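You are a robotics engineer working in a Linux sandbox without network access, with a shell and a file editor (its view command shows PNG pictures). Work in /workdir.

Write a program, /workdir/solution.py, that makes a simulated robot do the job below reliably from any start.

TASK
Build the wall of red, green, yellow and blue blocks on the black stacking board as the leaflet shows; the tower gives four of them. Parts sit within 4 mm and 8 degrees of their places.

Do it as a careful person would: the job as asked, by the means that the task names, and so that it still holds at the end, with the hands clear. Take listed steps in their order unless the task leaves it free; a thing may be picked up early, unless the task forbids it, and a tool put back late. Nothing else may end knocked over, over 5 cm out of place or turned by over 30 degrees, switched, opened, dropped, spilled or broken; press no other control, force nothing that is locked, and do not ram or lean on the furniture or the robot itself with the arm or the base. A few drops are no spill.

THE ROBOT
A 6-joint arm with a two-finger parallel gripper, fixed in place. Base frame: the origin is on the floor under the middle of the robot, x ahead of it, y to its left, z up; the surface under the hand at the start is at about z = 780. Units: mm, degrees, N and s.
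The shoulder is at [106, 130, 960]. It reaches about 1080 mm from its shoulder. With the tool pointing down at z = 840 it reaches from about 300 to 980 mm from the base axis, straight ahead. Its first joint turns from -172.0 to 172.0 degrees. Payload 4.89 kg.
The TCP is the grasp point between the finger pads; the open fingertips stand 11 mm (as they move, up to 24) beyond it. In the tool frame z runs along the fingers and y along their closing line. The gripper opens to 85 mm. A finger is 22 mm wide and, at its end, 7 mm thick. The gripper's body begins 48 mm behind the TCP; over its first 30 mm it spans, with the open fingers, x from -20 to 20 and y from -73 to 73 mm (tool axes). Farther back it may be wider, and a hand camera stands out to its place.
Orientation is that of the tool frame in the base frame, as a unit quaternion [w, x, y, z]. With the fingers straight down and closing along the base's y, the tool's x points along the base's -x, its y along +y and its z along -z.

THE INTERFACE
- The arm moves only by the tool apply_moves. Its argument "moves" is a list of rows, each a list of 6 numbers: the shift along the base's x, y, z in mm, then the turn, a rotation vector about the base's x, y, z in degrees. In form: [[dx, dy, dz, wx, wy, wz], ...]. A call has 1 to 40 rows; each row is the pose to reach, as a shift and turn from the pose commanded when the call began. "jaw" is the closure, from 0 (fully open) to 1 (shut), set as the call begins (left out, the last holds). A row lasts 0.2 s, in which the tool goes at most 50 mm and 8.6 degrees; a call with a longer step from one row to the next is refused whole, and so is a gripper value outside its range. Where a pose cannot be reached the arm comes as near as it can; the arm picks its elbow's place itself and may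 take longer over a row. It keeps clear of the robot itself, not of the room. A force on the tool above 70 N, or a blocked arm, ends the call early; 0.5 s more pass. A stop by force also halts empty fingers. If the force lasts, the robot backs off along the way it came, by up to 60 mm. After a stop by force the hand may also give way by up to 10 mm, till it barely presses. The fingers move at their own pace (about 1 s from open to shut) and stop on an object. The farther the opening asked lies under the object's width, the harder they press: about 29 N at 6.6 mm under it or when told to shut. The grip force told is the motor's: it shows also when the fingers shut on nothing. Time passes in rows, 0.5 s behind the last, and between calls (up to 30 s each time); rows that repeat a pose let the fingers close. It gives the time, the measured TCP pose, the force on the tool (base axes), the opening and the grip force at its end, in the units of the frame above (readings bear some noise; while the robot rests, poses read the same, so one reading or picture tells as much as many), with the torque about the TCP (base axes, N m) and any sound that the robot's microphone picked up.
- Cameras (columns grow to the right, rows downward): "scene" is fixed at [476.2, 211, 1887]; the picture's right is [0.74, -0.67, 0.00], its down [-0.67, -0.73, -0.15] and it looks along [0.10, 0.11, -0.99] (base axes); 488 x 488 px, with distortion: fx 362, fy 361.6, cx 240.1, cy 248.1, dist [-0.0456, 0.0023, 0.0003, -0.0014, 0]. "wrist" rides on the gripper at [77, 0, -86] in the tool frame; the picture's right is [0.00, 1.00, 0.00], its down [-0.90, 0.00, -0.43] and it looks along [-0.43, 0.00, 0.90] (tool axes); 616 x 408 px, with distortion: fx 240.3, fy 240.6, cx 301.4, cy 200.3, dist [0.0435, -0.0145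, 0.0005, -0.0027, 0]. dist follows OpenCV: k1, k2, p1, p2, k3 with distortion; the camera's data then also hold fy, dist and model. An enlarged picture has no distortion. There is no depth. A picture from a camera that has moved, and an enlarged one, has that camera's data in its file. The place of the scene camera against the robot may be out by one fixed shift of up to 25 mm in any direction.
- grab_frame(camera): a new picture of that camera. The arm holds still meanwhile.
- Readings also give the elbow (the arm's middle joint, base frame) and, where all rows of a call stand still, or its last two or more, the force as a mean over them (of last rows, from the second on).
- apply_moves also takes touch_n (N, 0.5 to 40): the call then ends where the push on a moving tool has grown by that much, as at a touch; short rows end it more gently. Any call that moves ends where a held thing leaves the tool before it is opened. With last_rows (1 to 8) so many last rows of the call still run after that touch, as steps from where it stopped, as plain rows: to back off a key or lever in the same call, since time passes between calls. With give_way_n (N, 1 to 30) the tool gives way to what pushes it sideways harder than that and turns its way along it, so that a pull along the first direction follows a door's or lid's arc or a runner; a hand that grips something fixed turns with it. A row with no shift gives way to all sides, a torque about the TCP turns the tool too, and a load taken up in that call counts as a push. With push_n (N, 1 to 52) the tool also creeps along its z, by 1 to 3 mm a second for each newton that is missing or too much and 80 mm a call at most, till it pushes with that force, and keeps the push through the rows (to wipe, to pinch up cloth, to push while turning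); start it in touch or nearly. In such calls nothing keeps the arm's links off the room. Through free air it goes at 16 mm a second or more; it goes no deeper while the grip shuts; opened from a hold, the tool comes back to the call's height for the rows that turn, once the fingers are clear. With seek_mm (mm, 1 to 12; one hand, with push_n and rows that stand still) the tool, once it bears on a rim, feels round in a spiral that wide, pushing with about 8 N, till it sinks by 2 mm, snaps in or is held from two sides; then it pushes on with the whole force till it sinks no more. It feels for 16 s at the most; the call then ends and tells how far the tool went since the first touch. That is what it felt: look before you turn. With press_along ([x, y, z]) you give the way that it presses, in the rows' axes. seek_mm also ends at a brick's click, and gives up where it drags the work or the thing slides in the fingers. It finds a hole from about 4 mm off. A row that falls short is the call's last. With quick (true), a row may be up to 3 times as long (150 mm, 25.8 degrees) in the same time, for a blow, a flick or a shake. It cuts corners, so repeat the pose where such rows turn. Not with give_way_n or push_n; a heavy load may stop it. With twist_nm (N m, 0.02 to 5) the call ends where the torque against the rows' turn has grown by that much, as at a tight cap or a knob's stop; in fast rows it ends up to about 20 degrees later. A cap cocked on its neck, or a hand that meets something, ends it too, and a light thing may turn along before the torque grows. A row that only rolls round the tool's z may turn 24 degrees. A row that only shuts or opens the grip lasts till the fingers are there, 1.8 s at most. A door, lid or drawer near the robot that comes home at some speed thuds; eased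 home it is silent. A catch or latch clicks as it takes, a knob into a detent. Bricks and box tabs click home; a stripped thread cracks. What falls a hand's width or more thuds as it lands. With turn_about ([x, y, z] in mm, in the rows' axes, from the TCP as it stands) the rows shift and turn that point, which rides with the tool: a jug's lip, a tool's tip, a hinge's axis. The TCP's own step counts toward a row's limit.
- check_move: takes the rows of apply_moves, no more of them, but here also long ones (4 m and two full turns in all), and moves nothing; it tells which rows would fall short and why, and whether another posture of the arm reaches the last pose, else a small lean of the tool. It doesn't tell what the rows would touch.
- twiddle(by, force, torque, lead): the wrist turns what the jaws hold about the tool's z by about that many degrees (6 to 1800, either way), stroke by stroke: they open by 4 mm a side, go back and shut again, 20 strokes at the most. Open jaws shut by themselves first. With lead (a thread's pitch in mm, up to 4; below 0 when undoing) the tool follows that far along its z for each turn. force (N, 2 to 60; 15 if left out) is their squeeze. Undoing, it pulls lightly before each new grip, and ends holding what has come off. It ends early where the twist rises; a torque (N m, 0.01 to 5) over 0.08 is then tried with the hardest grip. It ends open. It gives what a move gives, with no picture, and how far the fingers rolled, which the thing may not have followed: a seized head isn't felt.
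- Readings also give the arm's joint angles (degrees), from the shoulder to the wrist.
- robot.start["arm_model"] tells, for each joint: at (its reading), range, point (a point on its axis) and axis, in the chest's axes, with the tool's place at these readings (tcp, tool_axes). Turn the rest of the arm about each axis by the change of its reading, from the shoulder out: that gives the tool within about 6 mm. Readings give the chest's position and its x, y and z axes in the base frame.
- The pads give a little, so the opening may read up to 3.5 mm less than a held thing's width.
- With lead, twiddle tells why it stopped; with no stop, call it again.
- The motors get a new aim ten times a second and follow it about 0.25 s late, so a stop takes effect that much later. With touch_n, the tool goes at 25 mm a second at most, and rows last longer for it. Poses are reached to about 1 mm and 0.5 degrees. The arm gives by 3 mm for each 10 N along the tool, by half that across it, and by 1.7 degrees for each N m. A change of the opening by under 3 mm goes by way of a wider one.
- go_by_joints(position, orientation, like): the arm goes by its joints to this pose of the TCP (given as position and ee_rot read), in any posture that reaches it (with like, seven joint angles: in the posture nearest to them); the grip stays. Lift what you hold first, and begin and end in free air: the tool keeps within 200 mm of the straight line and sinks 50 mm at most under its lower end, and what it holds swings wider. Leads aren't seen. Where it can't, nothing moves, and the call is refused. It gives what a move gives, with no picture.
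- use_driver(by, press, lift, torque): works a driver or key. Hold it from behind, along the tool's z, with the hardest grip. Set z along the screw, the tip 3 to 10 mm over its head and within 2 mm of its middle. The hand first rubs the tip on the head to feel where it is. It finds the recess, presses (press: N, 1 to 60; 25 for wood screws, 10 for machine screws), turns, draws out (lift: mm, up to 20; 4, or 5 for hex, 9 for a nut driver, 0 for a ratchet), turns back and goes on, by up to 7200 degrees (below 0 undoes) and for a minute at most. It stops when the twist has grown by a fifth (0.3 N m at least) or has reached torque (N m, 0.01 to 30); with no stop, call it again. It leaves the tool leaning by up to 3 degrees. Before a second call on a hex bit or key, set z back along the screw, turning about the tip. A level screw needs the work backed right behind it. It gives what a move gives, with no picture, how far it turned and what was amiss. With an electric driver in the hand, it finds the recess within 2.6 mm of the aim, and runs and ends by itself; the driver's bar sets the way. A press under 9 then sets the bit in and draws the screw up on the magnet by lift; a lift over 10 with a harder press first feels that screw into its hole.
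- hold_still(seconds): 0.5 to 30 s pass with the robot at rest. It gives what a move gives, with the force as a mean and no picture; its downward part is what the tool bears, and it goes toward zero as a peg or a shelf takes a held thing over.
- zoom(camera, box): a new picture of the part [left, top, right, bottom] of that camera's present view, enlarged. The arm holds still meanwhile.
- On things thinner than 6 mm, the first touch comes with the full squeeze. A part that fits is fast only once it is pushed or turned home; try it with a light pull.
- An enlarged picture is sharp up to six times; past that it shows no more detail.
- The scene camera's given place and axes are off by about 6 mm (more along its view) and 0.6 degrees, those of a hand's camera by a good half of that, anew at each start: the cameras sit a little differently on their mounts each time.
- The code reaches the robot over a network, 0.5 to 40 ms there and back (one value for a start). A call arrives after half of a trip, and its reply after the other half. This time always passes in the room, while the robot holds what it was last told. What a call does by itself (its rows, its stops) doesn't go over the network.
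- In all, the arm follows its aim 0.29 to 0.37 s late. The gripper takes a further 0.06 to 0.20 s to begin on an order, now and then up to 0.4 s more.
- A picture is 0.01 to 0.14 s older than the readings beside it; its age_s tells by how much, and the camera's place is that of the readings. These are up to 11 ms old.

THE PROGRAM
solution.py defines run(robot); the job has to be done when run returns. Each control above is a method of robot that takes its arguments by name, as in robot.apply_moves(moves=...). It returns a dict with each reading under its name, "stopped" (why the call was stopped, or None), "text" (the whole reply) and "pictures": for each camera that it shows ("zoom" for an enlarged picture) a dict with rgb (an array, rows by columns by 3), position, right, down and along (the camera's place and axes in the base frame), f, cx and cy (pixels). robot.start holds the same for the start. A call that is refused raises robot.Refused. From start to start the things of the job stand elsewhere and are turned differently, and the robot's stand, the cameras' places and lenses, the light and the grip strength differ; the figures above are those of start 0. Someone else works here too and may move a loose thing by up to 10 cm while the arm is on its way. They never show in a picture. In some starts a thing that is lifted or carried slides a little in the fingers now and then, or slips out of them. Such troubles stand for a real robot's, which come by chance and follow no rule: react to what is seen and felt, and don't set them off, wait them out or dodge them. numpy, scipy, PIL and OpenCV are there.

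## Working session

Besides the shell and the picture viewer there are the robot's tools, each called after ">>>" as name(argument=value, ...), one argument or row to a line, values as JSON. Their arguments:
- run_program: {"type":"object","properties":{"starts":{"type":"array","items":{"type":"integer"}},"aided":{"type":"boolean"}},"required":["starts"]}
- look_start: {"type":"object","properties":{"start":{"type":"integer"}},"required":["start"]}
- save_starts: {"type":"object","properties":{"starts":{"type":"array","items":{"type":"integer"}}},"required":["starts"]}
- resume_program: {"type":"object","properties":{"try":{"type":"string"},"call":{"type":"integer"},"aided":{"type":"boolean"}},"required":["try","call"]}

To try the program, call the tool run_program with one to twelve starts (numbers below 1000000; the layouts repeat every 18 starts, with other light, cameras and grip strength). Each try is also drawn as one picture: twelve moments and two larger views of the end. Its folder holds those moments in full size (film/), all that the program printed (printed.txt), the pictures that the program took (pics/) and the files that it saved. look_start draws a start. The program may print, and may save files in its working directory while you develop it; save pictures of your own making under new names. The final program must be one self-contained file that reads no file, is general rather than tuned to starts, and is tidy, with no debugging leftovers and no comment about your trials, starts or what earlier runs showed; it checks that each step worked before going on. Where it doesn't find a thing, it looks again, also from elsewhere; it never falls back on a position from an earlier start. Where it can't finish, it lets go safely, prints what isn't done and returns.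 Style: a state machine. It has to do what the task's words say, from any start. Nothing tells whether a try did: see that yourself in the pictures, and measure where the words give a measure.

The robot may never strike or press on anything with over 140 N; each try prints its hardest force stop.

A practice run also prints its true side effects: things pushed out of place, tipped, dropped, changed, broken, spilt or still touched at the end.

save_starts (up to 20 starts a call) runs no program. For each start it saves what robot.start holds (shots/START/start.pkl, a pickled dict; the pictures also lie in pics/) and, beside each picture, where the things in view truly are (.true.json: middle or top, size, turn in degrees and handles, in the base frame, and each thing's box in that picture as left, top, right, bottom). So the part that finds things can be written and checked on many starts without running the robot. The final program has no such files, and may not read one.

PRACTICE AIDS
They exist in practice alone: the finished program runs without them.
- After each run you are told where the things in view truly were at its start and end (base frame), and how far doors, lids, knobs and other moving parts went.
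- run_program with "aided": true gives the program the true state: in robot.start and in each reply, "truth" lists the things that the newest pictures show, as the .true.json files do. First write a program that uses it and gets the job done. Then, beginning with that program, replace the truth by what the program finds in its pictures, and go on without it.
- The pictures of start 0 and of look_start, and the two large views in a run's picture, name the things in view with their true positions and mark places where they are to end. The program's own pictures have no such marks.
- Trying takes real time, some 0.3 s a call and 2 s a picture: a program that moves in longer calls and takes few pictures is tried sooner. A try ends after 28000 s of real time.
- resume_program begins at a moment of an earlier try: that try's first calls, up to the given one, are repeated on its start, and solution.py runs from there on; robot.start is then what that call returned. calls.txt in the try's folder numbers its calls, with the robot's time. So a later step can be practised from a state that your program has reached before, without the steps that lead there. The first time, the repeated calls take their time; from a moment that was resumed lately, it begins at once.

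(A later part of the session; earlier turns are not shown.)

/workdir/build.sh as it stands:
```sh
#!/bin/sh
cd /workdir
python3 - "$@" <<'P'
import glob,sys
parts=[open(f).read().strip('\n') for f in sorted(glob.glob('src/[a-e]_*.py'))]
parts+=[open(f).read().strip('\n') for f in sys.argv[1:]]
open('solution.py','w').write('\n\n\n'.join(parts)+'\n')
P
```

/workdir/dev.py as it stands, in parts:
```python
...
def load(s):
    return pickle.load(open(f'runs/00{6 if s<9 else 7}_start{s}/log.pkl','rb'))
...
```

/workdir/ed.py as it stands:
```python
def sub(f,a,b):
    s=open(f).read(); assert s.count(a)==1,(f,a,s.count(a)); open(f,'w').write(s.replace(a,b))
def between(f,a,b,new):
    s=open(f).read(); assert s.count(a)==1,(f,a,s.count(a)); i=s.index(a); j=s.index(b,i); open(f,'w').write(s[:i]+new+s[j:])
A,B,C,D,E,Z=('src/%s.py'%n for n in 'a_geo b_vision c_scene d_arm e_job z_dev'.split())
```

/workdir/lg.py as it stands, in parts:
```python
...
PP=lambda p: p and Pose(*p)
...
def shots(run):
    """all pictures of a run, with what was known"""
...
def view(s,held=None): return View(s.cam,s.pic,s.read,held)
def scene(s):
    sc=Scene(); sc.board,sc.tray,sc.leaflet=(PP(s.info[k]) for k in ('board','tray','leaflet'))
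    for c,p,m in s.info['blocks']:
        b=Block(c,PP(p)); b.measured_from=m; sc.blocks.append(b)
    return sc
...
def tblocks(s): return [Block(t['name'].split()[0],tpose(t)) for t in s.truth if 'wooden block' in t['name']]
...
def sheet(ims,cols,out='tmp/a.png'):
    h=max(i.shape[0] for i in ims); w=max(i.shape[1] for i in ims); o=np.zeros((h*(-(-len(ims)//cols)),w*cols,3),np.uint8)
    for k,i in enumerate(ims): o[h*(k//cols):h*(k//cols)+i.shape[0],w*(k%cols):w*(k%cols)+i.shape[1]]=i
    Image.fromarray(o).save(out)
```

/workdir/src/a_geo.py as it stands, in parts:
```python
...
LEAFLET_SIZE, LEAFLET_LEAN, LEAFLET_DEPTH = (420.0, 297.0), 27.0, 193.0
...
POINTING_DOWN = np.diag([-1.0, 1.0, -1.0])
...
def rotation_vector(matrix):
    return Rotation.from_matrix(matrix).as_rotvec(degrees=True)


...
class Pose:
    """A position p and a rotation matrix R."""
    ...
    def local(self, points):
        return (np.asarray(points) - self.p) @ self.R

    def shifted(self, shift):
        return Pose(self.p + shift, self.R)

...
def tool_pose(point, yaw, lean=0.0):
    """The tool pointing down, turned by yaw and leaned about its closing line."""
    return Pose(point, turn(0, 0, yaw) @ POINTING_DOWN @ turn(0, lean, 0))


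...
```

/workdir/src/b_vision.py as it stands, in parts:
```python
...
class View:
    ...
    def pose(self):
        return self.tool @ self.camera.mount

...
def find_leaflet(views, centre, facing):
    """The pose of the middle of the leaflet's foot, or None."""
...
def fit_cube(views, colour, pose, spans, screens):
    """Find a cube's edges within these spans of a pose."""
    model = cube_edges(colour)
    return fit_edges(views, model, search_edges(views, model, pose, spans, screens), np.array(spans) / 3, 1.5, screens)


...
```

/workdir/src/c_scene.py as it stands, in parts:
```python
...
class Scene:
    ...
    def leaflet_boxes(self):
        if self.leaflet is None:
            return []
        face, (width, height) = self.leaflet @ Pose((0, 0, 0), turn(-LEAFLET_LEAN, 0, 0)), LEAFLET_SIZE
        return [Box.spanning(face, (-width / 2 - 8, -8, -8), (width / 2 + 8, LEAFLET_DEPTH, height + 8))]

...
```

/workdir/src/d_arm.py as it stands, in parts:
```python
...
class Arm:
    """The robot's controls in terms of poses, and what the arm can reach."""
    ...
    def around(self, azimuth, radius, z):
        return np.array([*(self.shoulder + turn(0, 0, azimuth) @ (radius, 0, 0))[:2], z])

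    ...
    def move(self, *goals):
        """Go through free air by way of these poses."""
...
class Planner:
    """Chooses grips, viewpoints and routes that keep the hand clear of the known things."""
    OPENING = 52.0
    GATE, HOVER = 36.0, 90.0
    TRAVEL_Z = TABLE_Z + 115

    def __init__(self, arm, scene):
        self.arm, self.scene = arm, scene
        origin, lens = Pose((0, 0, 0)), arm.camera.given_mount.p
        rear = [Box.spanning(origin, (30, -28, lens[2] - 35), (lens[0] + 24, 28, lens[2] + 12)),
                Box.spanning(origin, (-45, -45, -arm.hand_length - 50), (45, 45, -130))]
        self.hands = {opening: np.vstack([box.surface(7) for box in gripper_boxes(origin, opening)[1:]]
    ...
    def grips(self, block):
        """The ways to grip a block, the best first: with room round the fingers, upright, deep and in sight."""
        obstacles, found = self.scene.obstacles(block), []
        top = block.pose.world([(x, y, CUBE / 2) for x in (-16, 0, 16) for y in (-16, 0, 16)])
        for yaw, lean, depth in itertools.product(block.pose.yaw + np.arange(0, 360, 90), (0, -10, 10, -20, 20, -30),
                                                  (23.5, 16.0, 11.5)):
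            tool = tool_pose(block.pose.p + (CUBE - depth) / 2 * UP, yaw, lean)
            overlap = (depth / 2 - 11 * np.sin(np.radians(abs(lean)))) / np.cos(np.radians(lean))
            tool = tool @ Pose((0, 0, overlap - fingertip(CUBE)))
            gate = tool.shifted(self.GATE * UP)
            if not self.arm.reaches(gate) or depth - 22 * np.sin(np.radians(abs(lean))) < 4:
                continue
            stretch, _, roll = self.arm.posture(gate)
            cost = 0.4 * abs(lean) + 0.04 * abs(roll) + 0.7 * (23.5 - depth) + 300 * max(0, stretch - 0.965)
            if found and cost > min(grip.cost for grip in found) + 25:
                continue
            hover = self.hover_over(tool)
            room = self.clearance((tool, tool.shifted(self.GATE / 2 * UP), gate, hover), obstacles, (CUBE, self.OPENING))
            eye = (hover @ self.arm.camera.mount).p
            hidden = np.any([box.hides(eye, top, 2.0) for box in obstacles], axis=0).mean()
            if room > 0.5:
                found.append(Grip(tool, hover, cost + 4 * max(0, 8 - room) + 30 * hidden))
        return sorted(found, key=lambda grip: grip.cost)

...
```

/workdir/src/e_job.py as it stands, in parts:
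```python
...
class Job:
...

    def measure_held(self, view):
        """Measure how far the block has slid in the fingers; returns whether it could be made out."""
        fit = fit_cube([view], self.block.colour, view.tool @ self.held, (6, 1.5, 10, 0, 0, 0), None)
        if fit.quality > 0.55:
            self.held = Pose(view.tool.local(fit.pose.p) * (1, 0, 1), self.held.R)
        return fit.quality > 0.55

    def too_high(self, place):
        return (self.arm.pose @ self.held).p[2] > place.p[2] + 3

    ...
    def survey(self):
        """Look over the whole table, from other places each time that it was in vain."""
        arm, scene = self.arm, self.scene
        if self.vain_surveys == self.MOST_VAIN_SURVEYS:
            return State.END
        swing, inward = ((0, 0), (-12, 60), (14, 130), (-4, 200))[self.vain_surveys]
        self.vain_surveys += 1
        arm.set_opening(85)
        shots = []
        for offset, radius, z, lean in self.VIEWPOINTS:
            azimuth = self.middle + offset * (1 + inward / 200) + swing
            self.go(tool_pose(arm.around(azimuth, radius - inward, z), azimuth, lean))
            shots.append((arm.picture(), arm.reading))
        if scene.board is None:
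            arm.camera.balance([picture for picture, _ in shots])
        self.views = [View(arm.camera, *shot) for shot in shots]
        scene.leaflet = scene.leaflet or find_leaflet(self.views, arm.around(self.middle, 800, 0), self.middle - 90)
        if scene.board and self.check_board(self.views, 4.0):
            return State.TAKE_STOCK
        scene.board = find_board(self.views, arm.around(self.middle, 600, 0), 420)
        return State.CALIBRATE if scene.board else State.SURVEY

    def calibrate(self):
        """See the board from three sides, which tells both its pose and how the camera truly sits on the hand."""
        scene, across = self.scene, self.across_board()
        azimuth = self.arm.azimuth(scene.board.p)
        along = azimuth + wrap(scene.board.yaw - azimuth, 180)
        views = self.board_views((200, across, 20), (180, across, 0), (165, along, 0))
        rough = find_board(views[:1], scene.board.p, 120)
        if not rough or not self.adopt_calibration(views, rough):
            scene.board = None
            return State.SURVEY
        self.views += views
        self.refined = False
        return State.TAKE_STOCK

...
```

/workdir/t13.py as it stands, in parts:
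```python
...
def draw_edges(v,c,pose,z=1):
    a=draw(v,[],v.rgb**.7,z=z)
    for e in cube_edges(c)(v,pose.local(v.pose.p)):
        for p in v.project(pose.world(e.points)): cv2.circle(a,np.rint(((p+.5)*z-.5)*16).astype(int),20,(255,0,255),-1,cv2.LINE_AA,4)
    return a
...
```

View /workdir/shots/6/pics/000_scene.png

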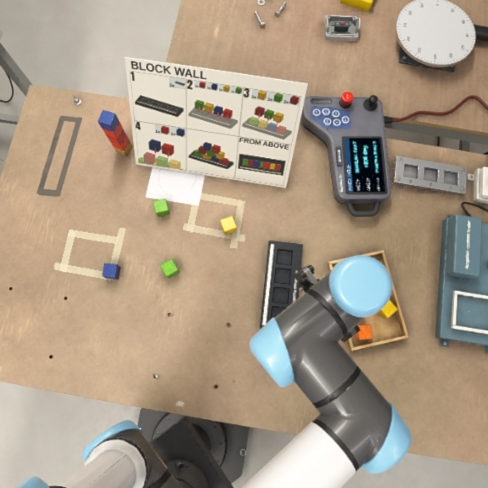

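```bash
cd /workdir && cat > tmp/probe.py <<'P'
def run(robot):
    import re
    arm = Arm(robot)
    out = open("probe.txt", "w")
    for az in range(-30, 111, 14):
        arm.move(tool_pose(arm.around(az, 600, 1230), az))
        for z in (812, 900, 1000, 1230):
            o = []
            for yaw, lean in ((0, 0), (90, 0), (-90, 0), (0, -20)):
                radii = np.arange(600, 209, -10)
                poses = [tool_pose(arm.around(az, r, z), az + yaw, lean) for r in radii]
                rows = [[*(p.p - arm.aim.p), *rotation_vector(p.R @ arm.aim.R.T)] for p in poses]
                t = robot.check_move(moves=np.round(rows, 3).tolist())["text"]
                m = re.search(r"row (\d+)", t)
                o.append("%4d%s" % (radii[int(m.group(1)) - 1], "b" if "body" in t else "?") if m else "   - ")
            print(az, z, *o, file=out)
P
./build.sh tmp/probe.py; python3 - <<'P'
import json,numpy as np
for s in range(18):
    T=json.load(open(f'/workdir/shots/{s}/pics/000_scene.true.json'))
    T=T if isinstance(T,list) else T.get('things',T)
    o=[]
    for t in T:
        if any(k in t['name'] for k in ('block','board')) and t.get('centre',[0,0,0])[2]<860:
            c=t['centre']; o.append('%s:%d/%d'%(t['name'][:1] if 'wooden' in t['name'] else t['name'][-5:].strip(),np.degrees(np.arctan2(c[1],c[0]-60)),np.hypot(c[0]-60,c[1])))
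    print(s,*o)
P
```

```text
0 board:35/566 g:50/758 y:0/816 g:30/887 y:29/780 b:57/619 r:58/853 o:3/763
1 board:21/641 g:36/620 y:0/754 g:38/465 y:-9/567 b:64/508 r:57/818
2 board:39/603 g:64/755 y:2/688 g:64/678 y:19/533 b:52/509 r:62/826 p:62/826
3 board:28/551 g:68/713 y:5/788 g:59/855 y:26/804 b:47/641 r:63/898 o:4/701 w:8/741 tray:7/777
4 board:27/588 g:59/705 y:0/740 g:38/684 y:12/642 b:43/486 r:60/878 p:60/878
5 board:47/614 g:70/646 y:4/656 g:65/779 y:16/422 b:77/753 r:68/835
6 board:27/551 g:59/701 y:4/670 g:58/533 y:44/659 b:73/557 r:65/895 w:9/615 o:3/586 tray:8/654
7 board:33/505 g:46/660 y:4/770 g:66/795 y:17/712 b:52/679 r:64/866
8 board:38/449 g:65/546 y:3/799 g:44/560 y:20/516 b:30/676 r:62/882
9 board:46/623 g:69/825 y:15/783 g:74/949 y:27/653 b:53/748 r:66/880 o:16/676 w:18/735 tray:16/761
10 board:44/543 g:64/735 y:15/741 g:52/715 y:41/780 b:67/661 r:67/831 o:17/602 w:17/666 tray:14/679
11 board:19/595 g:64/686 y:-5/725 g:71/535 y:15/810 b:33/746 r:62/807 o:0/674 w:2/731 tray:0/759
12 board:36/624 g:66/955 y:7/781 g:56/575 y:29/537 b:47/512 r:63/844
13 board:50/637 g:55/530 y:0/890 g:27/506 y:33/755 b:55/772 r:61/779
14 board:35/640 g:53/641 y:6/799 g:48/498 y:16/705 b:62/867 r:56/809
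15 board:25/706 g:48/775 y:4/804 g:52/626 y:38/793 b:28/588 r:56/813
16 board:47/632 g:61/739 y:2/826 g:21/606 y:19/774 b:41/805 r:58/862
17 board:31/548 g:61/560 y:0/822 g:62/867 y:18/630 b:36/702 r:59/786 p:59/786
```

>>> run_program(
  starts=[6],
)

```text
start 6: the program ran to its end; ended at 27 s after 187 calls; force stops 0; side effects: none; picture: runs/013_start6/film.png
truly, at the start (base frame, mm): stacking board middle [551.0, 252.0, 789.0], turned -132.0 degrees; green wooden block middle [414.0, 606.0, 797.0], turned -112.0 degrees; yellow wooden block middle [729.0, 49.0, 802.0], turned -87.0 degrees; blue wooden block middle [424.0, 817.0, 937.0], turned 36.0 degrees; red wooden block middle [425.0, 817.0, 902.0], turned 31.0 degrees; red wooden block middle [424.0, 817.0, 867.0], turned 29.0 degrees; green wooden block middle [341.0, 454.0, 797.0], turned 84.0 degrees; yellow wooden block middle [531.0, 462.0, 797.0], turned 75.0 degrees; blue wooden block middle [214.0, 536.0, 797.0], turned -131.0 degrees; red wooden block middle [425.0, 818.0, 832.0], turned 32.0 degrees; white wooden block middle [668.0, 97.0, 802.0], turned 71.0 degrees; orange wooden block middle [645.0, 38.0, 802.0], turned 59.0 degrees; block tray middle [707.0, 96.0, 793.0], turned 66.0 degrees
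truly, at the end (base frame, mm): stacking board middle [551.0, 252.0, 789.0], turned -132.0 degrees; green wooden block middle [414.0, 606.0, 797.0], turned -112.0 degrees; yellow wooden block middle [729.0, 49.0, 802.0], turned -87.0 degrees; blue wooden block middle [424.0, 817.0, 937.0], turned 36.0 degrees; red wooden block middle [425.0, 817.0, 902.0], turned 31.0 degrees; red wooden block middle [424.0, 817.0, 867.0], turned 29.0 degrees; green wooden block middle [341.0, 454.0, 797.0], turned 84.0 degrees; yellow wooden block middle [531.0, 462.0, 797.0], turned 75.0 degrees; blue wooden block middle [214.0, 536.0, 797.0], turned -131.0 degrees; red wooden block middle [425.0, 818.0, 832.0], turned 32.0 degrees
```

```bash
cd /workdir && cat runs/013_start6/probe.txt
```

```text
-30 812  250b  250b  250b  350b
-30 900    -     -     -   290b
-30 1000    -     -     -   210?
-30 1230    -     -     -   210?
-16 812  250b  250b  250b  350b
-16 900    -     -     -   290b
-16 1000    -     -     -   210?
-16 1230    -     -     -   210?
-2 812  250b  250b  250b  350b
-2 900    -     -     -   290b
-2 1000    -     -     -   210?
-2 1230    -     -     -   210?
12 812  250b  250b  250b  350b
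12 900    -     -     -   290b
12 1000    -     -     -   210?
12 1230    -     -     -   210?
26 812  250b  250b  250b  350b
26 900    -     -     -   290b
26 1000    -     -     -   210?
26 1230    -     -     -   210?
40 812  250b  250b  250b  350b
40 900    -     -     -   290b
40 1000    -     -     -   210?
40 1230    -     -     -   210?
54 812  250b  250b  250b  350b
54 900    -     -     -   290b
54 1000    -     -     -   210?
54 1230    -     -     -   210?
68 812  250b  250b  250b  350b
68 900  310b  310b  310b  350b
68 1000  370b  370b  370b  420b
68 1230  370b  370b  370b  460b
82 812  250b  250b  250b  350b
82 900  320b  320b  320b  370b
82 1000  370b  370b  370b  430b
82 1230  380b  380b  380b  460b
96 812  250b  250b  250b  350b
96 900  320b  320b  320b  360b
96 1000  380b  380b  380b  430b
96 1230  390b  380b  390b  470b
110 812  260b  260b  260b  350b
110 900  350b  350b  350b  390b
110 1000  410b  410b  410b  460b
110 1230  420b  420b  420b  510b
```

```bash
cd /workdir && ./build.sh && cat t13.py | head -30; cat t18.py; grep -n -A12 "held" runs/011_start9/trace.txt | grep -v "#" | grep -E "held|off|SET|CARRY" | head -60
```

```text
# in-hand fit errors vs truth
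from lg import *
rng=np.random.default_rng(0); ims=[]
def draw_edges(v,c,pose,z=1):
    a=draw(v,[],v.rgb**.7,z=z)
    for e in cube_edges(c)(v,pose.local(v.pose.p)):
        for p in v.project(pose.world(e.points)): cv2.circle(a,np.rint(((p+.5)*z-.5)*16).astype(int),20,(255,0,255),-1,cv2.LINE_AA,4)
    return a
if __name__=='__main__':
  for run in sys.argv[1:]:
    S=shots(run); res={}
    for s in S:
        if s.state in('carry','set_down'):
            v=view(s); c=s.info['colour']; h=PP(s.info['held'])
            T=[b for b in tblocks(s) if b.colour==c and np.linalg.norm(b.pose.p-v.tool.p)<45]
            if not T: continue
            t=T[0].pose
            g=level_pose(t.p+[0,0,-.5],(v.tool@h).yaw).nudged(rng.uniform(-1,1,6)*[3,0,3,0,6,0])
            f=fit_cube([v],c,g,(6,0,6,0,12,0),None)
            f=fit_edges([v],cube_edges(c),f.pose,(2,1,2,0,4,0),1.0,None)
            ax=turn(0,0,Pose(t.p,v.tool.R@POINTING_DOWN).yaw)
            e=(f.pose.p-t.p+[0,0,.5])@ax; pitch=rotation_vector(ax.T@turn(0,0,-wrap(f.pose.yaw-Pose(t.p,ax).yaw))@f.pose.R)[1]
            res.setdefault((s.state,c),[]).append([*e,pitch,f.quality])
            if s.zoom and len(res[s.state,c])==1: ims.append(draw_edges(v,c,f.pose)[:,100:520])
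    print(run)
    for k,r in sorted(res.items()):
        r=np.array(r); print('  %-24s n=%2d mean'%(k,len(r)),r[:,:4].mean(0),'sd',r[:,:4].std(0),'q %.2f min %.2f'%(r[:,4].mean(),r[:,4].min()))
  sheet(ims,4)
# bundle adjustment of mount + board model over all board views of a run
from lg import *
from scipy.optimize import least_squares
np.set_printoptions(precision=2)
for run in sys.argv[1:]:
    S=shots(run); cam=S[0].cam; L=[]; board=PP(S[-1].info['board']); m0=cam.mount
    for s in S:
        if s.state in('calibrate','refine','carry','inspect','release','set_down') and (s.state in('calibrate','refine','inspect','release') or s.info['slot']):
            v=view(s,PP(s.next['held']) if s.state in('carry','set_down') else None)
            for c in crossings([v],board_edges,board,m0,2,[Box(b.pose,38) for b in tblocks(s)]):
                t,u=c.peaks(); L.append((c,t,u,s.state,s.zoom))
    def res(x,L,free):
        x=x*free; pose=board.nudged(x[:6]); m=m0.nudged(x[6:12]); out=[]
        for c,t,u,_,_ in L:
            p=c.points.copy(); stripe=(abs(p[:,0])<107)&(abs(p[:,1]+35)<5)
            q=p.copy()
            q[stripe,0]*=1+x[12]/106; q[stripe,1]=-35+x[13]+(p[stripe,1]+35)*(1+x[14]/4.2); q[stripe,2]+=x[17]
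            q[~stripe,0]*=1+x[15]/115; q[~stripe,1]*=1+x[16]/45
            px=c.view.project(pose.world(q),c.view.tool@m)
            out.append(((((px-c.pixels)*c.normals).sum(1)/c.step-t)*u))
        return np.concatenate(out+[x*.05])
    print(run,len(L))
    for name,sel,free in (('calib',lambda l:l[3]=='calibrate',[1,1,0,0,0,1]+[1]*6+[0]*6),('all',lambda l:1,[1,1,0,0,0,1]+[1]*6+[0]*6),('all+model',lambda l:1,[1,1,0,0,0,1]+[1]*6+[1]*5+[0]),('all+model+z',lambda l:1,[1,1,1,0,0,1]+[1]*6+[1]*6)):
        LL=[l for l in L if sel(l)]; r=least_squares(res,np.zeros(18),args=(LL,np.array(free)),loss='cauchy',f_scale=1.,max_nfev=8); x=r.x*free
        m=m0.nudged(x[6:12]); h=m.world(m0.local([0,0,17.]))-[0,0,17]
        print('  %-12s'%name,'board',x[[0,1,2,5]],'mount',m.p-m0.p,x[9:12],'model',x[12:],'in-hand shift',h,'rms %.2f'%np.median(abs(r.fun)))
46:    held [ 2.   0.  17.7] [-0. 10. -0.] Slot(row=0, x=25.2, colour='blue') 
47-    -> CARRY cpu 0.0
48-CARRY t=82
50:    held [-0.5  0.  19.9] [-0. 10. -0.] Slot(row=0, x=25.2, colour='blue') [err [ 3.3 -1.5 -1.1] -0.6 blu]
51-    -> SET_DOWN cpu 1.5
52-SET_DOWN t=86
60:    held [-0.2  0.  19. ] [-0. 10. -0.] Slot(row=0, x=25.2, colour='blue') [err [ 2.1 -1.3 -2.7] 0.0 blu]
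61-    off [-4.  -1.4 -0.2]
84:    held [ 1.2 -0.  18.7] [ 0. 10. -0.] Slot(row=0, x=75.6, colour='red') 
85-    -> CARRY cpu 0.0
86-CARRY t=138
88:    held [ 1.  -0.  18.2] [ 0. 10. -0.] Slot(row=0, x=75.6, colour='red') [err [ 1.2 -0.4  0.6] -0.6 red]
89-    -> SET_DOWN cpu 0.5
90-SET_DOWN t=141
94:    held [ 1.4  0.  18.3] [ 0. 10. -0.] Slot(row=0, x=75.6, colour='red') [err [0.3 0.2 0.9] 0.3 red]
95-    off [ 0.  -0.2  0.4]
111:    held [ 0.8  0.  16. ] [0. 0. 0.] Slot(row=0, x=-25.2, colour='yellow') 
112-    -> CARRY cpu 0.0
113-CARRY t=168
115:    held [ 0.4  0.  16.4] [0. 0. 0.] Slot(row=0, x=-25.2, colour='yellow') [err [ 0.4 -0.4  0.3] 0.2 yel]
116-    -> SET_DOWN cpu 0.3
117-SET_DOWN t=171
120:    held [ 0.7  0.  15.7] [0. 0. 0.] Slot(row=0, x=-25.2, colour='yellow') [err [0.3 0.3 0.2] 0.2 yel]
121-    off [0.1 0.  0.7]
137:    held [-0.4 -0.  17. ] [0. 0. 0.] Slot(row=0, x=-75.6, colour='green') 
138-    -> CARRY cpu 0.0
139-CARRY t=195
141:    held [-0.7  0.  17.2] [0. 0. 0.] Slot(row=0, x=-75.6, colour='green') [err [ 0.4 -0.6 -0.6] -0.5 gre]
142-    -> SET_DOWN cpu 0.3
143-SET_DOWN t=199
146:    held [-0.3  0.  16.5] [0. 0. 0.] Slot(row=0, x=-75.6, colour='green') [err [ 0.7 -0.1  0. ] -0.0 gre]
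147-    off [-0.2 -0.   0.5]
169:    held [ 0.   0.  17.1] [ 0.  0. -0.] Slot(row=1, x=-50.4, colour='red') 
170-    -> CARRY cpu 0.0
171-CARRY t=228
173:    held [ 0.1 -0.  17.7] [ 0.  0. -0.] Slot(row=1, x=-50.4, colour='red') [err [ 1.4 -0.3  0. ] 0.3 red]
174-    -> SET_DOWN cpu 1.7
175-SET_DOWN t=232
178:    held [ 0.7  0.  16.9] [ 0.  0. -0.] Slot(row=1, x=-50.4, colour='red') [err [ 0.4 -0.2 -0.3] 0.3 red]
179-    off [ 0.1 -0.4  0.2]
195:    held [-0.3  0.  17.1] [0. 0. 0.] Slot(row=1, x=50.4, colour='yellow') 
196-    -> CARRY cpu 0.0
197-CARRY t=255
199:    held [-1.3  0.  17.6] [0. 0. 0.] Slot(row=1, x=50.4, colour='yellow') [err [ 0.7 -0.7 -1. ] 0.1 yel]
200-    -> SET_DOWN cpu 0.3
201-SET_DOWN t=259
204:    held [-0.5  0.  16.5] [0. 0. 0.] Slot(row=1, x=50.4, colour='yellow') [err [ 0.2 -0.5  0. ] 0.1 yel]
205-    off [ 0.  -0.4  0.5]
221:    held [ 2.4  0.  19.9] [-0. 20. -0.] Slot(row=1, x=0.0, colour='green') 
222-    -> CARRY cpu 0.0
223-CARRY t=280
225:    held [ 1.6 -0.  20.2] [-0. 20. -0.] Slot(row=1, x=0.0, colour='green') [err [ 0.7 -0.8 -0.3] 0.5 gre]
226-    -> SET_DOWN cpu 0.4
227-SET_DOWN t=285
230:    held [-0.3  0.  21.8] [-0. 20. -0.] Slot(row=1, x=0.0, colour='green') [err [ 2.7 -1.  -0.3] 0.5 gre]
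231-    off [ 0.5  0.  -0.8]
254:    held [ 0.1  0.  17.3] [0. 0. 0.] Slot(row=1, x=0.0, colour='green') 
255-    -> CARRY cpu 0.0
256-CARRY t=313
258:    held [-0.6 -0.  17.3] [0. 0. 0.] Slot(row=1, x=0.0, colour='green') [err [ 0.5 -0.7 -0.5] -0.9 gre]
```

```bash
cd /workdir && sed -n 40,75p runs/011_start9/trace.txt; cat > t23.py <<'P'
from t13 import *
S=shots(sys.argv[1]); ims=[]
for s in S:
    if s.state=='set_down' and abs(rotation_vector(POINTING_DOWN@PP(s.info['held']).R)[1])>5:
        v=view(s); c=s.info['colour']; h=PP(s.info['held']); h2=PP(s.next['held'])
        t=min(tblocks(s),key=lambda b:np.linalg.norm(b.pose.p-v.tool.p))
        f=fit_cube([v],c,v.tool@h,(6,1.5,10,0,0,0),None)
        tt=[x for x in s.truth if 'wooden' in x['name'] and np.linalg.norm(np.array(x['centre'])-t.pose.p)<2][0]
        print(s.n,c,h.p,h2.p,'true',v.tool.local(t.pose.p),'q %.2f'%f.quality,tt)
        ims.append(draw_edges(v,c,v.tool@h2))
sheet(ims,3)
P
python3 t23.py 011_start9
```

```text
   #26 pic 12
    blue [411.2 807.  937.5] 48 m204 [err [0.2 1.  0.5] 1.5 blu]
    -> GRIP cpu 0.5
GRIP t=73
   #28 {'touch_n': 4.0} [410.8 805.9 955.1] F [-1.1  0.3 -0.4] w 52.5 
   #29 {'jaw': 1.0} [410.8 805.9 955.3] F [-0.1 -0.2 -0.1] w 35.4 
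    held [ 2.   0.  17.7] [-0. 10. -0.] Slot(row=0, x=25.2, colour='blue') 
    -> CARRY cpu 0.0
CARRY t=82
   #32 pic 13
    held [-0.5  0.  19.9] [-0. 10. -0.] Slot(row=0, x=25.2, colour='blue') [err [ 3.3 -1.5 -1.1] -0.6 blu]
    -> SET_DOWN cpu 1.5
SET_DOWN t=86
   #34 pic 14
   #36 {'touch_n': 3.0} [464.1 462.2 833.2] F [1.4 0.5 1.7] w 35.4 stopped in row 11: the force on the tool changed by as much as was ask
   #37 {'touch_n': 10.0} [464.3 461.8 832.2] F [ 2.3 -0.4  2.4] w 34.7 stopped in row 8: the force on the tool changed by as much as was aske
   #39 pic 15
   #41 {'touch_n': 3.0} [463.4 463.4 833.3] F [ 1.3 -0.8  0.1] w 34.7 stopped in row 10: the force on the tool changed by as much as was ask
   #42 {'touch_n': 10.0} [463.5 463.3 831.4] F [-0.6  0.  -0.5] w 34.7 stopped in row 9: the force on the tool changed by as much as was aske
   #43 {'seek_mm': 3, 'push_n': 8, 'press_along': [0, 0, -1]} [468.  462.2 826. ] F [ 0.4 -0.1  0.8] w 34.7 stopped in row 3: it sank and bears again, or is held from two sides; 
    held [-0.2  0.  19. ] [-0. 10. -0.] Slot(row=0, x=25.2, colour='blue') [err [ 2.1 -1.3 -2.7] 0.0 blu]
    off [-4.  -1.4 -0.2]
    -> RELEASE cpu 0.2
RELEASE t=117
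   #44 {'jaw': 0.3919847328244275} [468.  462.2 826. ] F [ 0.5 -0.4 -0.4] w 51.9 
   #46 pic 16
    -> CHOOSE cpu 0.1
CHOOSE t=120
    blue [411.2 807.  937.5] 48 m204 
    -> INSPECT cpu 0.0
INSPECT t=120
   #48 pic 17
   #49 pic 18
    -> CHOOSE cpu 0.5
CHOOSE t=125
    red [409.8 806.4 902.5] 47 minf 
14 blue [-0.5  0.  19.9] [-0.5  0.  19.9] true [ 1.9 -0.  17.7] q 0.55 {'name': 'blue wooden block', 'centre': [464.0, 462.0, 831.0], 'size': [35.0, 35.0, 35.0], 'yaw': -24.0, 'tilt': 0, 'foot_top_z': [814.0, 849.0]}
15 blue [-0.5  0.  19.9] [-0.2  0.  19. ] true [ 2.2 -0.4 16.9] q 0.57 {'name': 'blue wooden block', 'centre': [463.0, 463.0, 830.0], 'size': [35.0, 35.0, 35.0], 'yaw': -24.0, 'tilt': 0, 'foot_top_z': [812.0, 847.0]}
21 red [ 1.  -0.  18.2] [ 1.4  0.  18.3] true [ 1.8  0.  18.3] q 0.77 {'name': 'red wooden block', 'centre': [420.0, 482.0, 830.0], 'size': [35.0, 35.0, 35.0], 'yaw': -23.0, 'tilt': 0, 'foot_top_z': [812.0, 848.0]}
42 green [ 1.6 -0.  20.2] [-0.3  0.  21.8] true [ 1.9 -0.3 19.2] q 0.61 {'name': 'green wooden block', 'centre': [488.0, 451.0, 858.0], 'size': [35.0, 35.0, 35.0], 'yaw': -24.0, 'tilt': 0, 'foot_top_z': [840.0, 875.0]}
```

View /workdir/tmp/a.png

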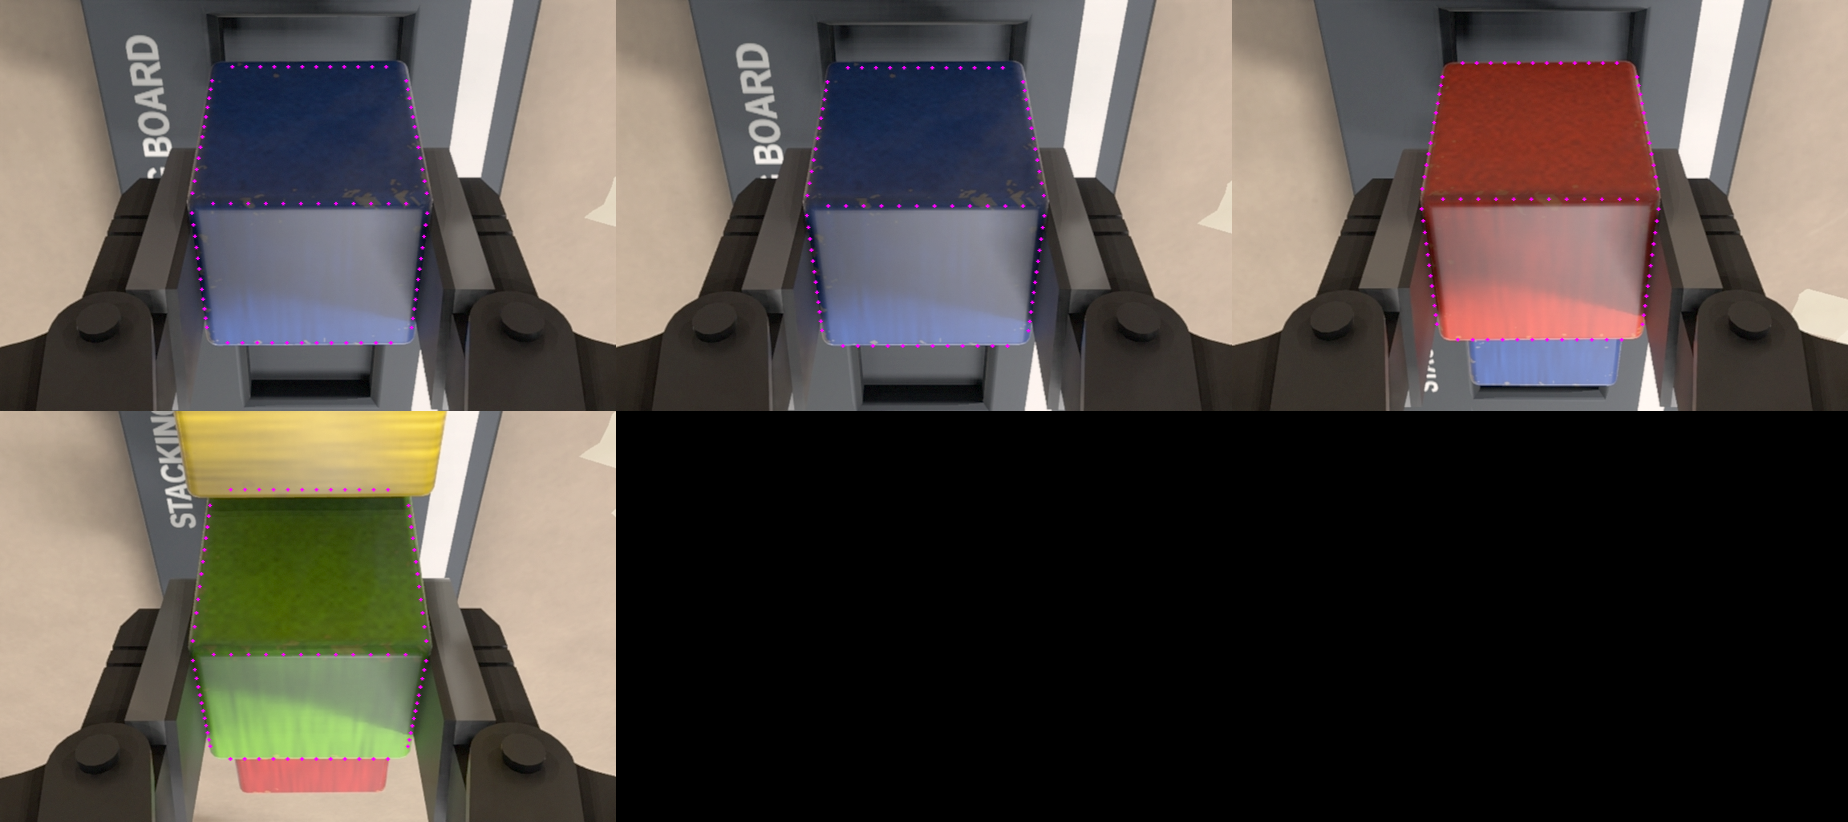

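```bash
cd /workdir && cat > t24.py <<'P'
# in-hand: chain of 1-D vs 2-D fits, error against truth
from lg import *
from multiprocessing import Pool
def work(run):
    S=shots(run); start,log=pickle.load(open(f'runs/{run}/log.pkl','rb')); rows=[]; h0=None; last=None
    for s in S:
        if s.state=='approach': h0=None
        if s.state in('carry','set_down'):
            v=view(s); c=s.info['colour']
            if h0 is None: h0=h1=PP(s.info['held'])
            T=[b for b in tblocks(s) if b.colour==c and np.linalg.norm(b.pose.p-v.tool.p)<45]
            if not T: continue
            t=min(T,key=lambda b:np.linalg.norm(b.pose.p-v.tool.p)).pose.shifted([0,0,-.5])
            f1=fit_cube([v],c,v.tool@h1,(0,0,10,0,0,0),None)
            f2=fit_cube([v],c,v.tool@h1,(6,1.5,10,0,0,0),None)
            f3=fit_cube([v],c,v.tool@h1,(0,1.5,10,0,0,0),None)
            ax=(v.tool@h1).R
            rows.append([*(((p-t.p)@ax)[[0,2]].tolist()[i] for p in ((v.tool@h0).p,f3.pose.p,f2.pose.p) for i in (0,1)),f1.quality,f3.quality,f2.quality,s.zoom])
            h1=Pose(v.tool.local(f3.pose.p)*(1,0,1),h1.R)
    return run,np.array(rows)
np.set_printoptions(precision=2)
for run,r in Pool(4).map(work,sys.argv[1:]):
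    print(run,len(r),'mean',r[:,:6].mean(0),'sd',r[:,:6].std(0),'max|x|',abs(r[:,[0,2,4]]-r[:,[0,2,4]].mean(0)).max(0),'q1',r[:,7].min().round(2),'q2',r[:,8].min().round(2),'max gain %.2f'%(r[:,8]-r[:,7]).max())
P
nproc; time python3 t24.py 008_start0 009_start12 009_start8 010_start1 010_start2 010_start3 010_start4 011_start10 011_start11 011_start5 011_start6 011_start7 011_start9
```

```text
2multiprocessing.pool.RemoteTraceback: 
"""
Traceback (most recent call last):
  File "/workdir/t24.py", line 5, in work
    S=shots(run); start,log=pickle.load(open(f'runs/{run}/log.pkl','rb')); rows=[]; h0=None; last=None
  File "/workdir/lg.py", line 11, in shots
    start,log=pickle.load(open(f'runs/{run}/log.pkl','rb')); out=[]; read=start; truth=start.get('truth',[])
                          ~~~~^^^^^^^^^^^^^^^^^^^^^^^^^^^^
FileNotFoundError: [Errno 2] No such file or directory: 'runs/008_start0/log.pkl'
"""

The above exception was the direct cause of the following exception:

Traceback (most recent call last):
  File "/workdir/t24.py", line 22, in <module>
    for run,r in Pool(4).map(work,sys.argv[1:]):
                 ~~~~~~~~~~~^^^^^^^^^^^^^^^^^^^
FileNotFoundError: [Errno 2] No such file or directory: 'runs/008_start0/log.pkl'

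real	0m19.903s
user	0m35.509s
sys	0m0.700s
```

```bash
cd /workdir && ls -la runs/0{08,09,10,11}*/log.pkl; R=$(ls runs/0{09,10,11}*/log.pkl | cut -d/ -f2); time python3 t24.py $R
```

```text
-rw-r--r-- 1 agent agent 24213182 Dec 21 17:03 runs/009_start12/log.pkl
-rw-r--r-- 1 agent agent 76862704 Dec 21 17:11 runs/009_start2/log.pkl
-rw-r--r-- 1 agent agent 83216961 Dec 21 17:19 runs/009_start3/log.pkl
-rw-r--r-- 1 agent agent 22975374 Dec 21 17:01 runs/009_start8/log.pkl
-rw-r--r-- 1 agent agent 17284414 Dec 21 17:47 runs/010_start1/log.pkl
-rw-r--r-- 1 agent agent 17706585 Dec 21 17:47 runs/010_start2/log.pkl
-rw-r--r-- 1 agent agent 19964829 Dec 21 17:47 runs/010_start3/log.pkl
-rw-r--r-- 1 agent agent 18038577 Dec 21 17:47 runs/010_start4/log.pkl
-rw-r--r-- 1 agent agent 19828280 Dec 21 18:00 runs/011_start10/log.pkl
-rw-r--r-- 1 agent agent 17868359 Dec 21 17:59 runs/011_start11/log.pkl
-rw-r--r-- 1 agent agent 17982376 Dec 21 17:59 runs/011_start5/log.pkl
-rw-r--r-- 1 agent agent 18416639 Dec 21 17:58 runs/011_start6/log.pkl
-rw-r--r-- 1 agent agent 18305100 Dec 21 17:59 runs/011_start7/log.pkl
-rw-r--r-- 1 agent agent 20487733 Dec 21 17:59 runs/011_start9/log.pkl
009_start12 30 mean [0.05 1.09 0.05 0.8  0.62 0.22] sd [0.36 1.48 0.36 0.4  0.44 0.61] max|x| [1.05 1.05 0.96] q1 0.7 q2 0.82 max gain 0.21
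009_start2 37 mean [ 0.38  0.04  0.38  0.55  1.34 -0.61] sd [0.41 0.29 0.41 0.55 0.56 0.77] max|x| [0.94 0.94 2.  ] q1 0.62 q2 0.65 max gain 0.23
009_start3 102 mean [0.38 0.95 0.38 1.08 1.25 0.09] sd [0.68 1.77 0.68 1.03 0.47 0.56] max|x| [4.12 4.12 1.34] q1 0.51 q2 0.67 max gain 0.38
009_start8 21 mean [-0.05  1.92 -0.05  0.28  0.35 -0.14] sd [0.55 1.84 0.55 0.46 0.7  0.88] max|x| [1.15 1.15 1.61] q1 0.67 q2 0.81 max gain 0.19
010_start1 18 mean [0.75 0.48 0.75 0.68 1.05 0.31] sd [0.32 1.15 0.32 0.42 0.35 0.55] max|x| [0.71 0.71 0.84] q1 0.75 q2 0.8 max gain 0.10
010_start2 19 mean [ 0.81  0.04  0.81 -0.03  1.28 -0.6 ] sd [0.43 0.34 0.43 0.7  0.52 0.88] max|x| [0.83 0.83 1.68] q1 0.67 q2 0.65 max gain 0.08
010_start3 22 mean [0.72 0.75 0.72 0.83 1.29 0.24] sd [0.37 1.38 0.37 0.37 0.52 0.59] max|x| [0.71 0.71 1.26] q1 0.7 q2 0.7 max gain 0.08
010_start4 18 mean [ 0.1   0.74  0.1  -0.28 -0.04 -0.13] sd [0.32 1.45 0.32 0.3  0.59 0.58] max|x| [0.68 0.68 1.42] q1 0.75 q2 0.76 max gain 0.04
011_start10 18 mean [ 0.68  1.21  0.68  0.01  1.25 -0.61] sd [0.49 1.82 0.49 0.32 0.5  0.68] max|x| [0.96 0.96 0.98] q1 0.63 q2 0.62 max gain 0.12
011_start11 18 mean [0.61 0.75 0.61 0.29 0.76 0.11] sd [0.43 1.67 0.43 0.62 0.45 0.38] max|x| [0.89 0.89 0.84] q1 0.73 q2 0.73 max gain 0.10
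011_start5 18 mean [0.42 0.01 0.42 0.22 0.55 0.04] sd [0.46 0.31 0.46 0.37 0.58 0.68] max|x| [0.87 0.87 1.31] q1 0.7 q2 0.75 max gain 0.07
011_start6 12 mean [0.63 0.01 0.63 0.27 0.85 0.16] sd [0.38 0.32 0.38 0.5  0.5  0.55] max|x| [0.97 0.97 0.96] q1 0.64 q2 0.81 max gain 0.17
011_start7 18 mean [ 0.66  0.39  0.66  0.15  0.87 -0.07] sd [0.36 1.2  0.36 0.37 0.41 0.46] max|x| [0.83 0.83 0.85] q1 0.75 q2 0.74 max gain 0.13
011_start9 22 mean [ 0.29  0.03  0.29  0.42  0.98 -0.17] sd [0.47 0.42 0.47 0.5  0.91 0.68] max|x| [1.12 1.12 2.66] q1 0.62 q2 0.58 max gain 0.10ls: cannot access 'runs/008*/log.pkl': No such file or directory

real	0m27.034s
user	0m50.774s
sys	0m1.000s
```

```bash
cd /workdir && python3 - <<'P'
from ed import *
between(E,'        fit = fit_cube([view], self.block.colour, view.tool @ self.held','    def too_high','''        straight_down, any_way = (fit_cube([view], self.block.colour, view.tool @ self.held, (span, 1.5, 10, 0, 0, 0), None)
                                  for span in (0, 6))
        fit = any_way if any_way.quality > straight_down.quality + 0.25 else straight_down
        if fit.quality > 0.5:
            self.held = Pose(view.tool.local(fit.pose.p) * (1, 0, 1), self.held.R)
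        return fit.quality > 0.5

''')
sub(E,'((0, 0), (-12, 60), (14, 130), (-4, 200))','((0, 0), (-14, 50), (14, -40), (26, 30))')
sub(E,'self.middle + offset * (1 + inward / 200) + swing','self.middle + offset + swing')
sub(E,'''        scene.leaflet = scene.leaflet or find_leaflet(self.views, arm.around(self.middle, 800, 0), self.middle - 90)
''','''        self.check_leaflet()
''')
sub(E,'''        self.views += views
''','''        self.views += views
        self.check_leaflet()
''')
sub(E,'''    def measure_held(''','''    def check_leaflet(self):
        found = find_leaflet(self.views, self.arm.around(self.middle, 800, 0), self.middle - 90)
        self.scene.leaflet = found or self.scene.leaflet

    def measure_held(''')
sub(C,'(-width / 2 - 8, -8, -8), (width / 2 + 8, LEAFLET_DEPTH, height + 8)','(-width / 2, -8, -8), (width / 2, LEAFLET_DEPTH, height + 8)')
sub(D,'OPENING = 52.0','OPENING = 46.0')
sub(D,'''        for yaw, lean, depth in itertools.product(block.pose.yaw + np.arange(0, 360, 90), (0, -10, 10, -20, 20, -30),
                                                  (23.5, 16.0, 11.5)):''','''        for yaw, lean, depth in itertools.product(block.pose.yaw + np.arange(0, 360, 90), self.LEANS, self.DEPTHS):''')
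sub(D,'''    GATE, HOVER''','''    LEANS, DEPTHS = (0, -10, 10, -20, 20, -30, -38), (23.5, 16.0, 11.5)
    GATE, HOVER''')
sub(D,'0.7 * (23.5 - depth)','0.7 * (self.DEPTHS[0] - depth)')
P
./build.sh src/z_dev.py; python3 - <<'P'
from lg import *
S=shots('011_start6'); t=time.process_time(); V=[view(s) for s in S[:8]]; print(time.process_time()-t); t=time.process_time()
print(find_leaflet(V,[700,500,0],-56).p, time.process_time()-t)
P
```

```text
0.493350556
[577. 611. 780.] 0.96129533
```

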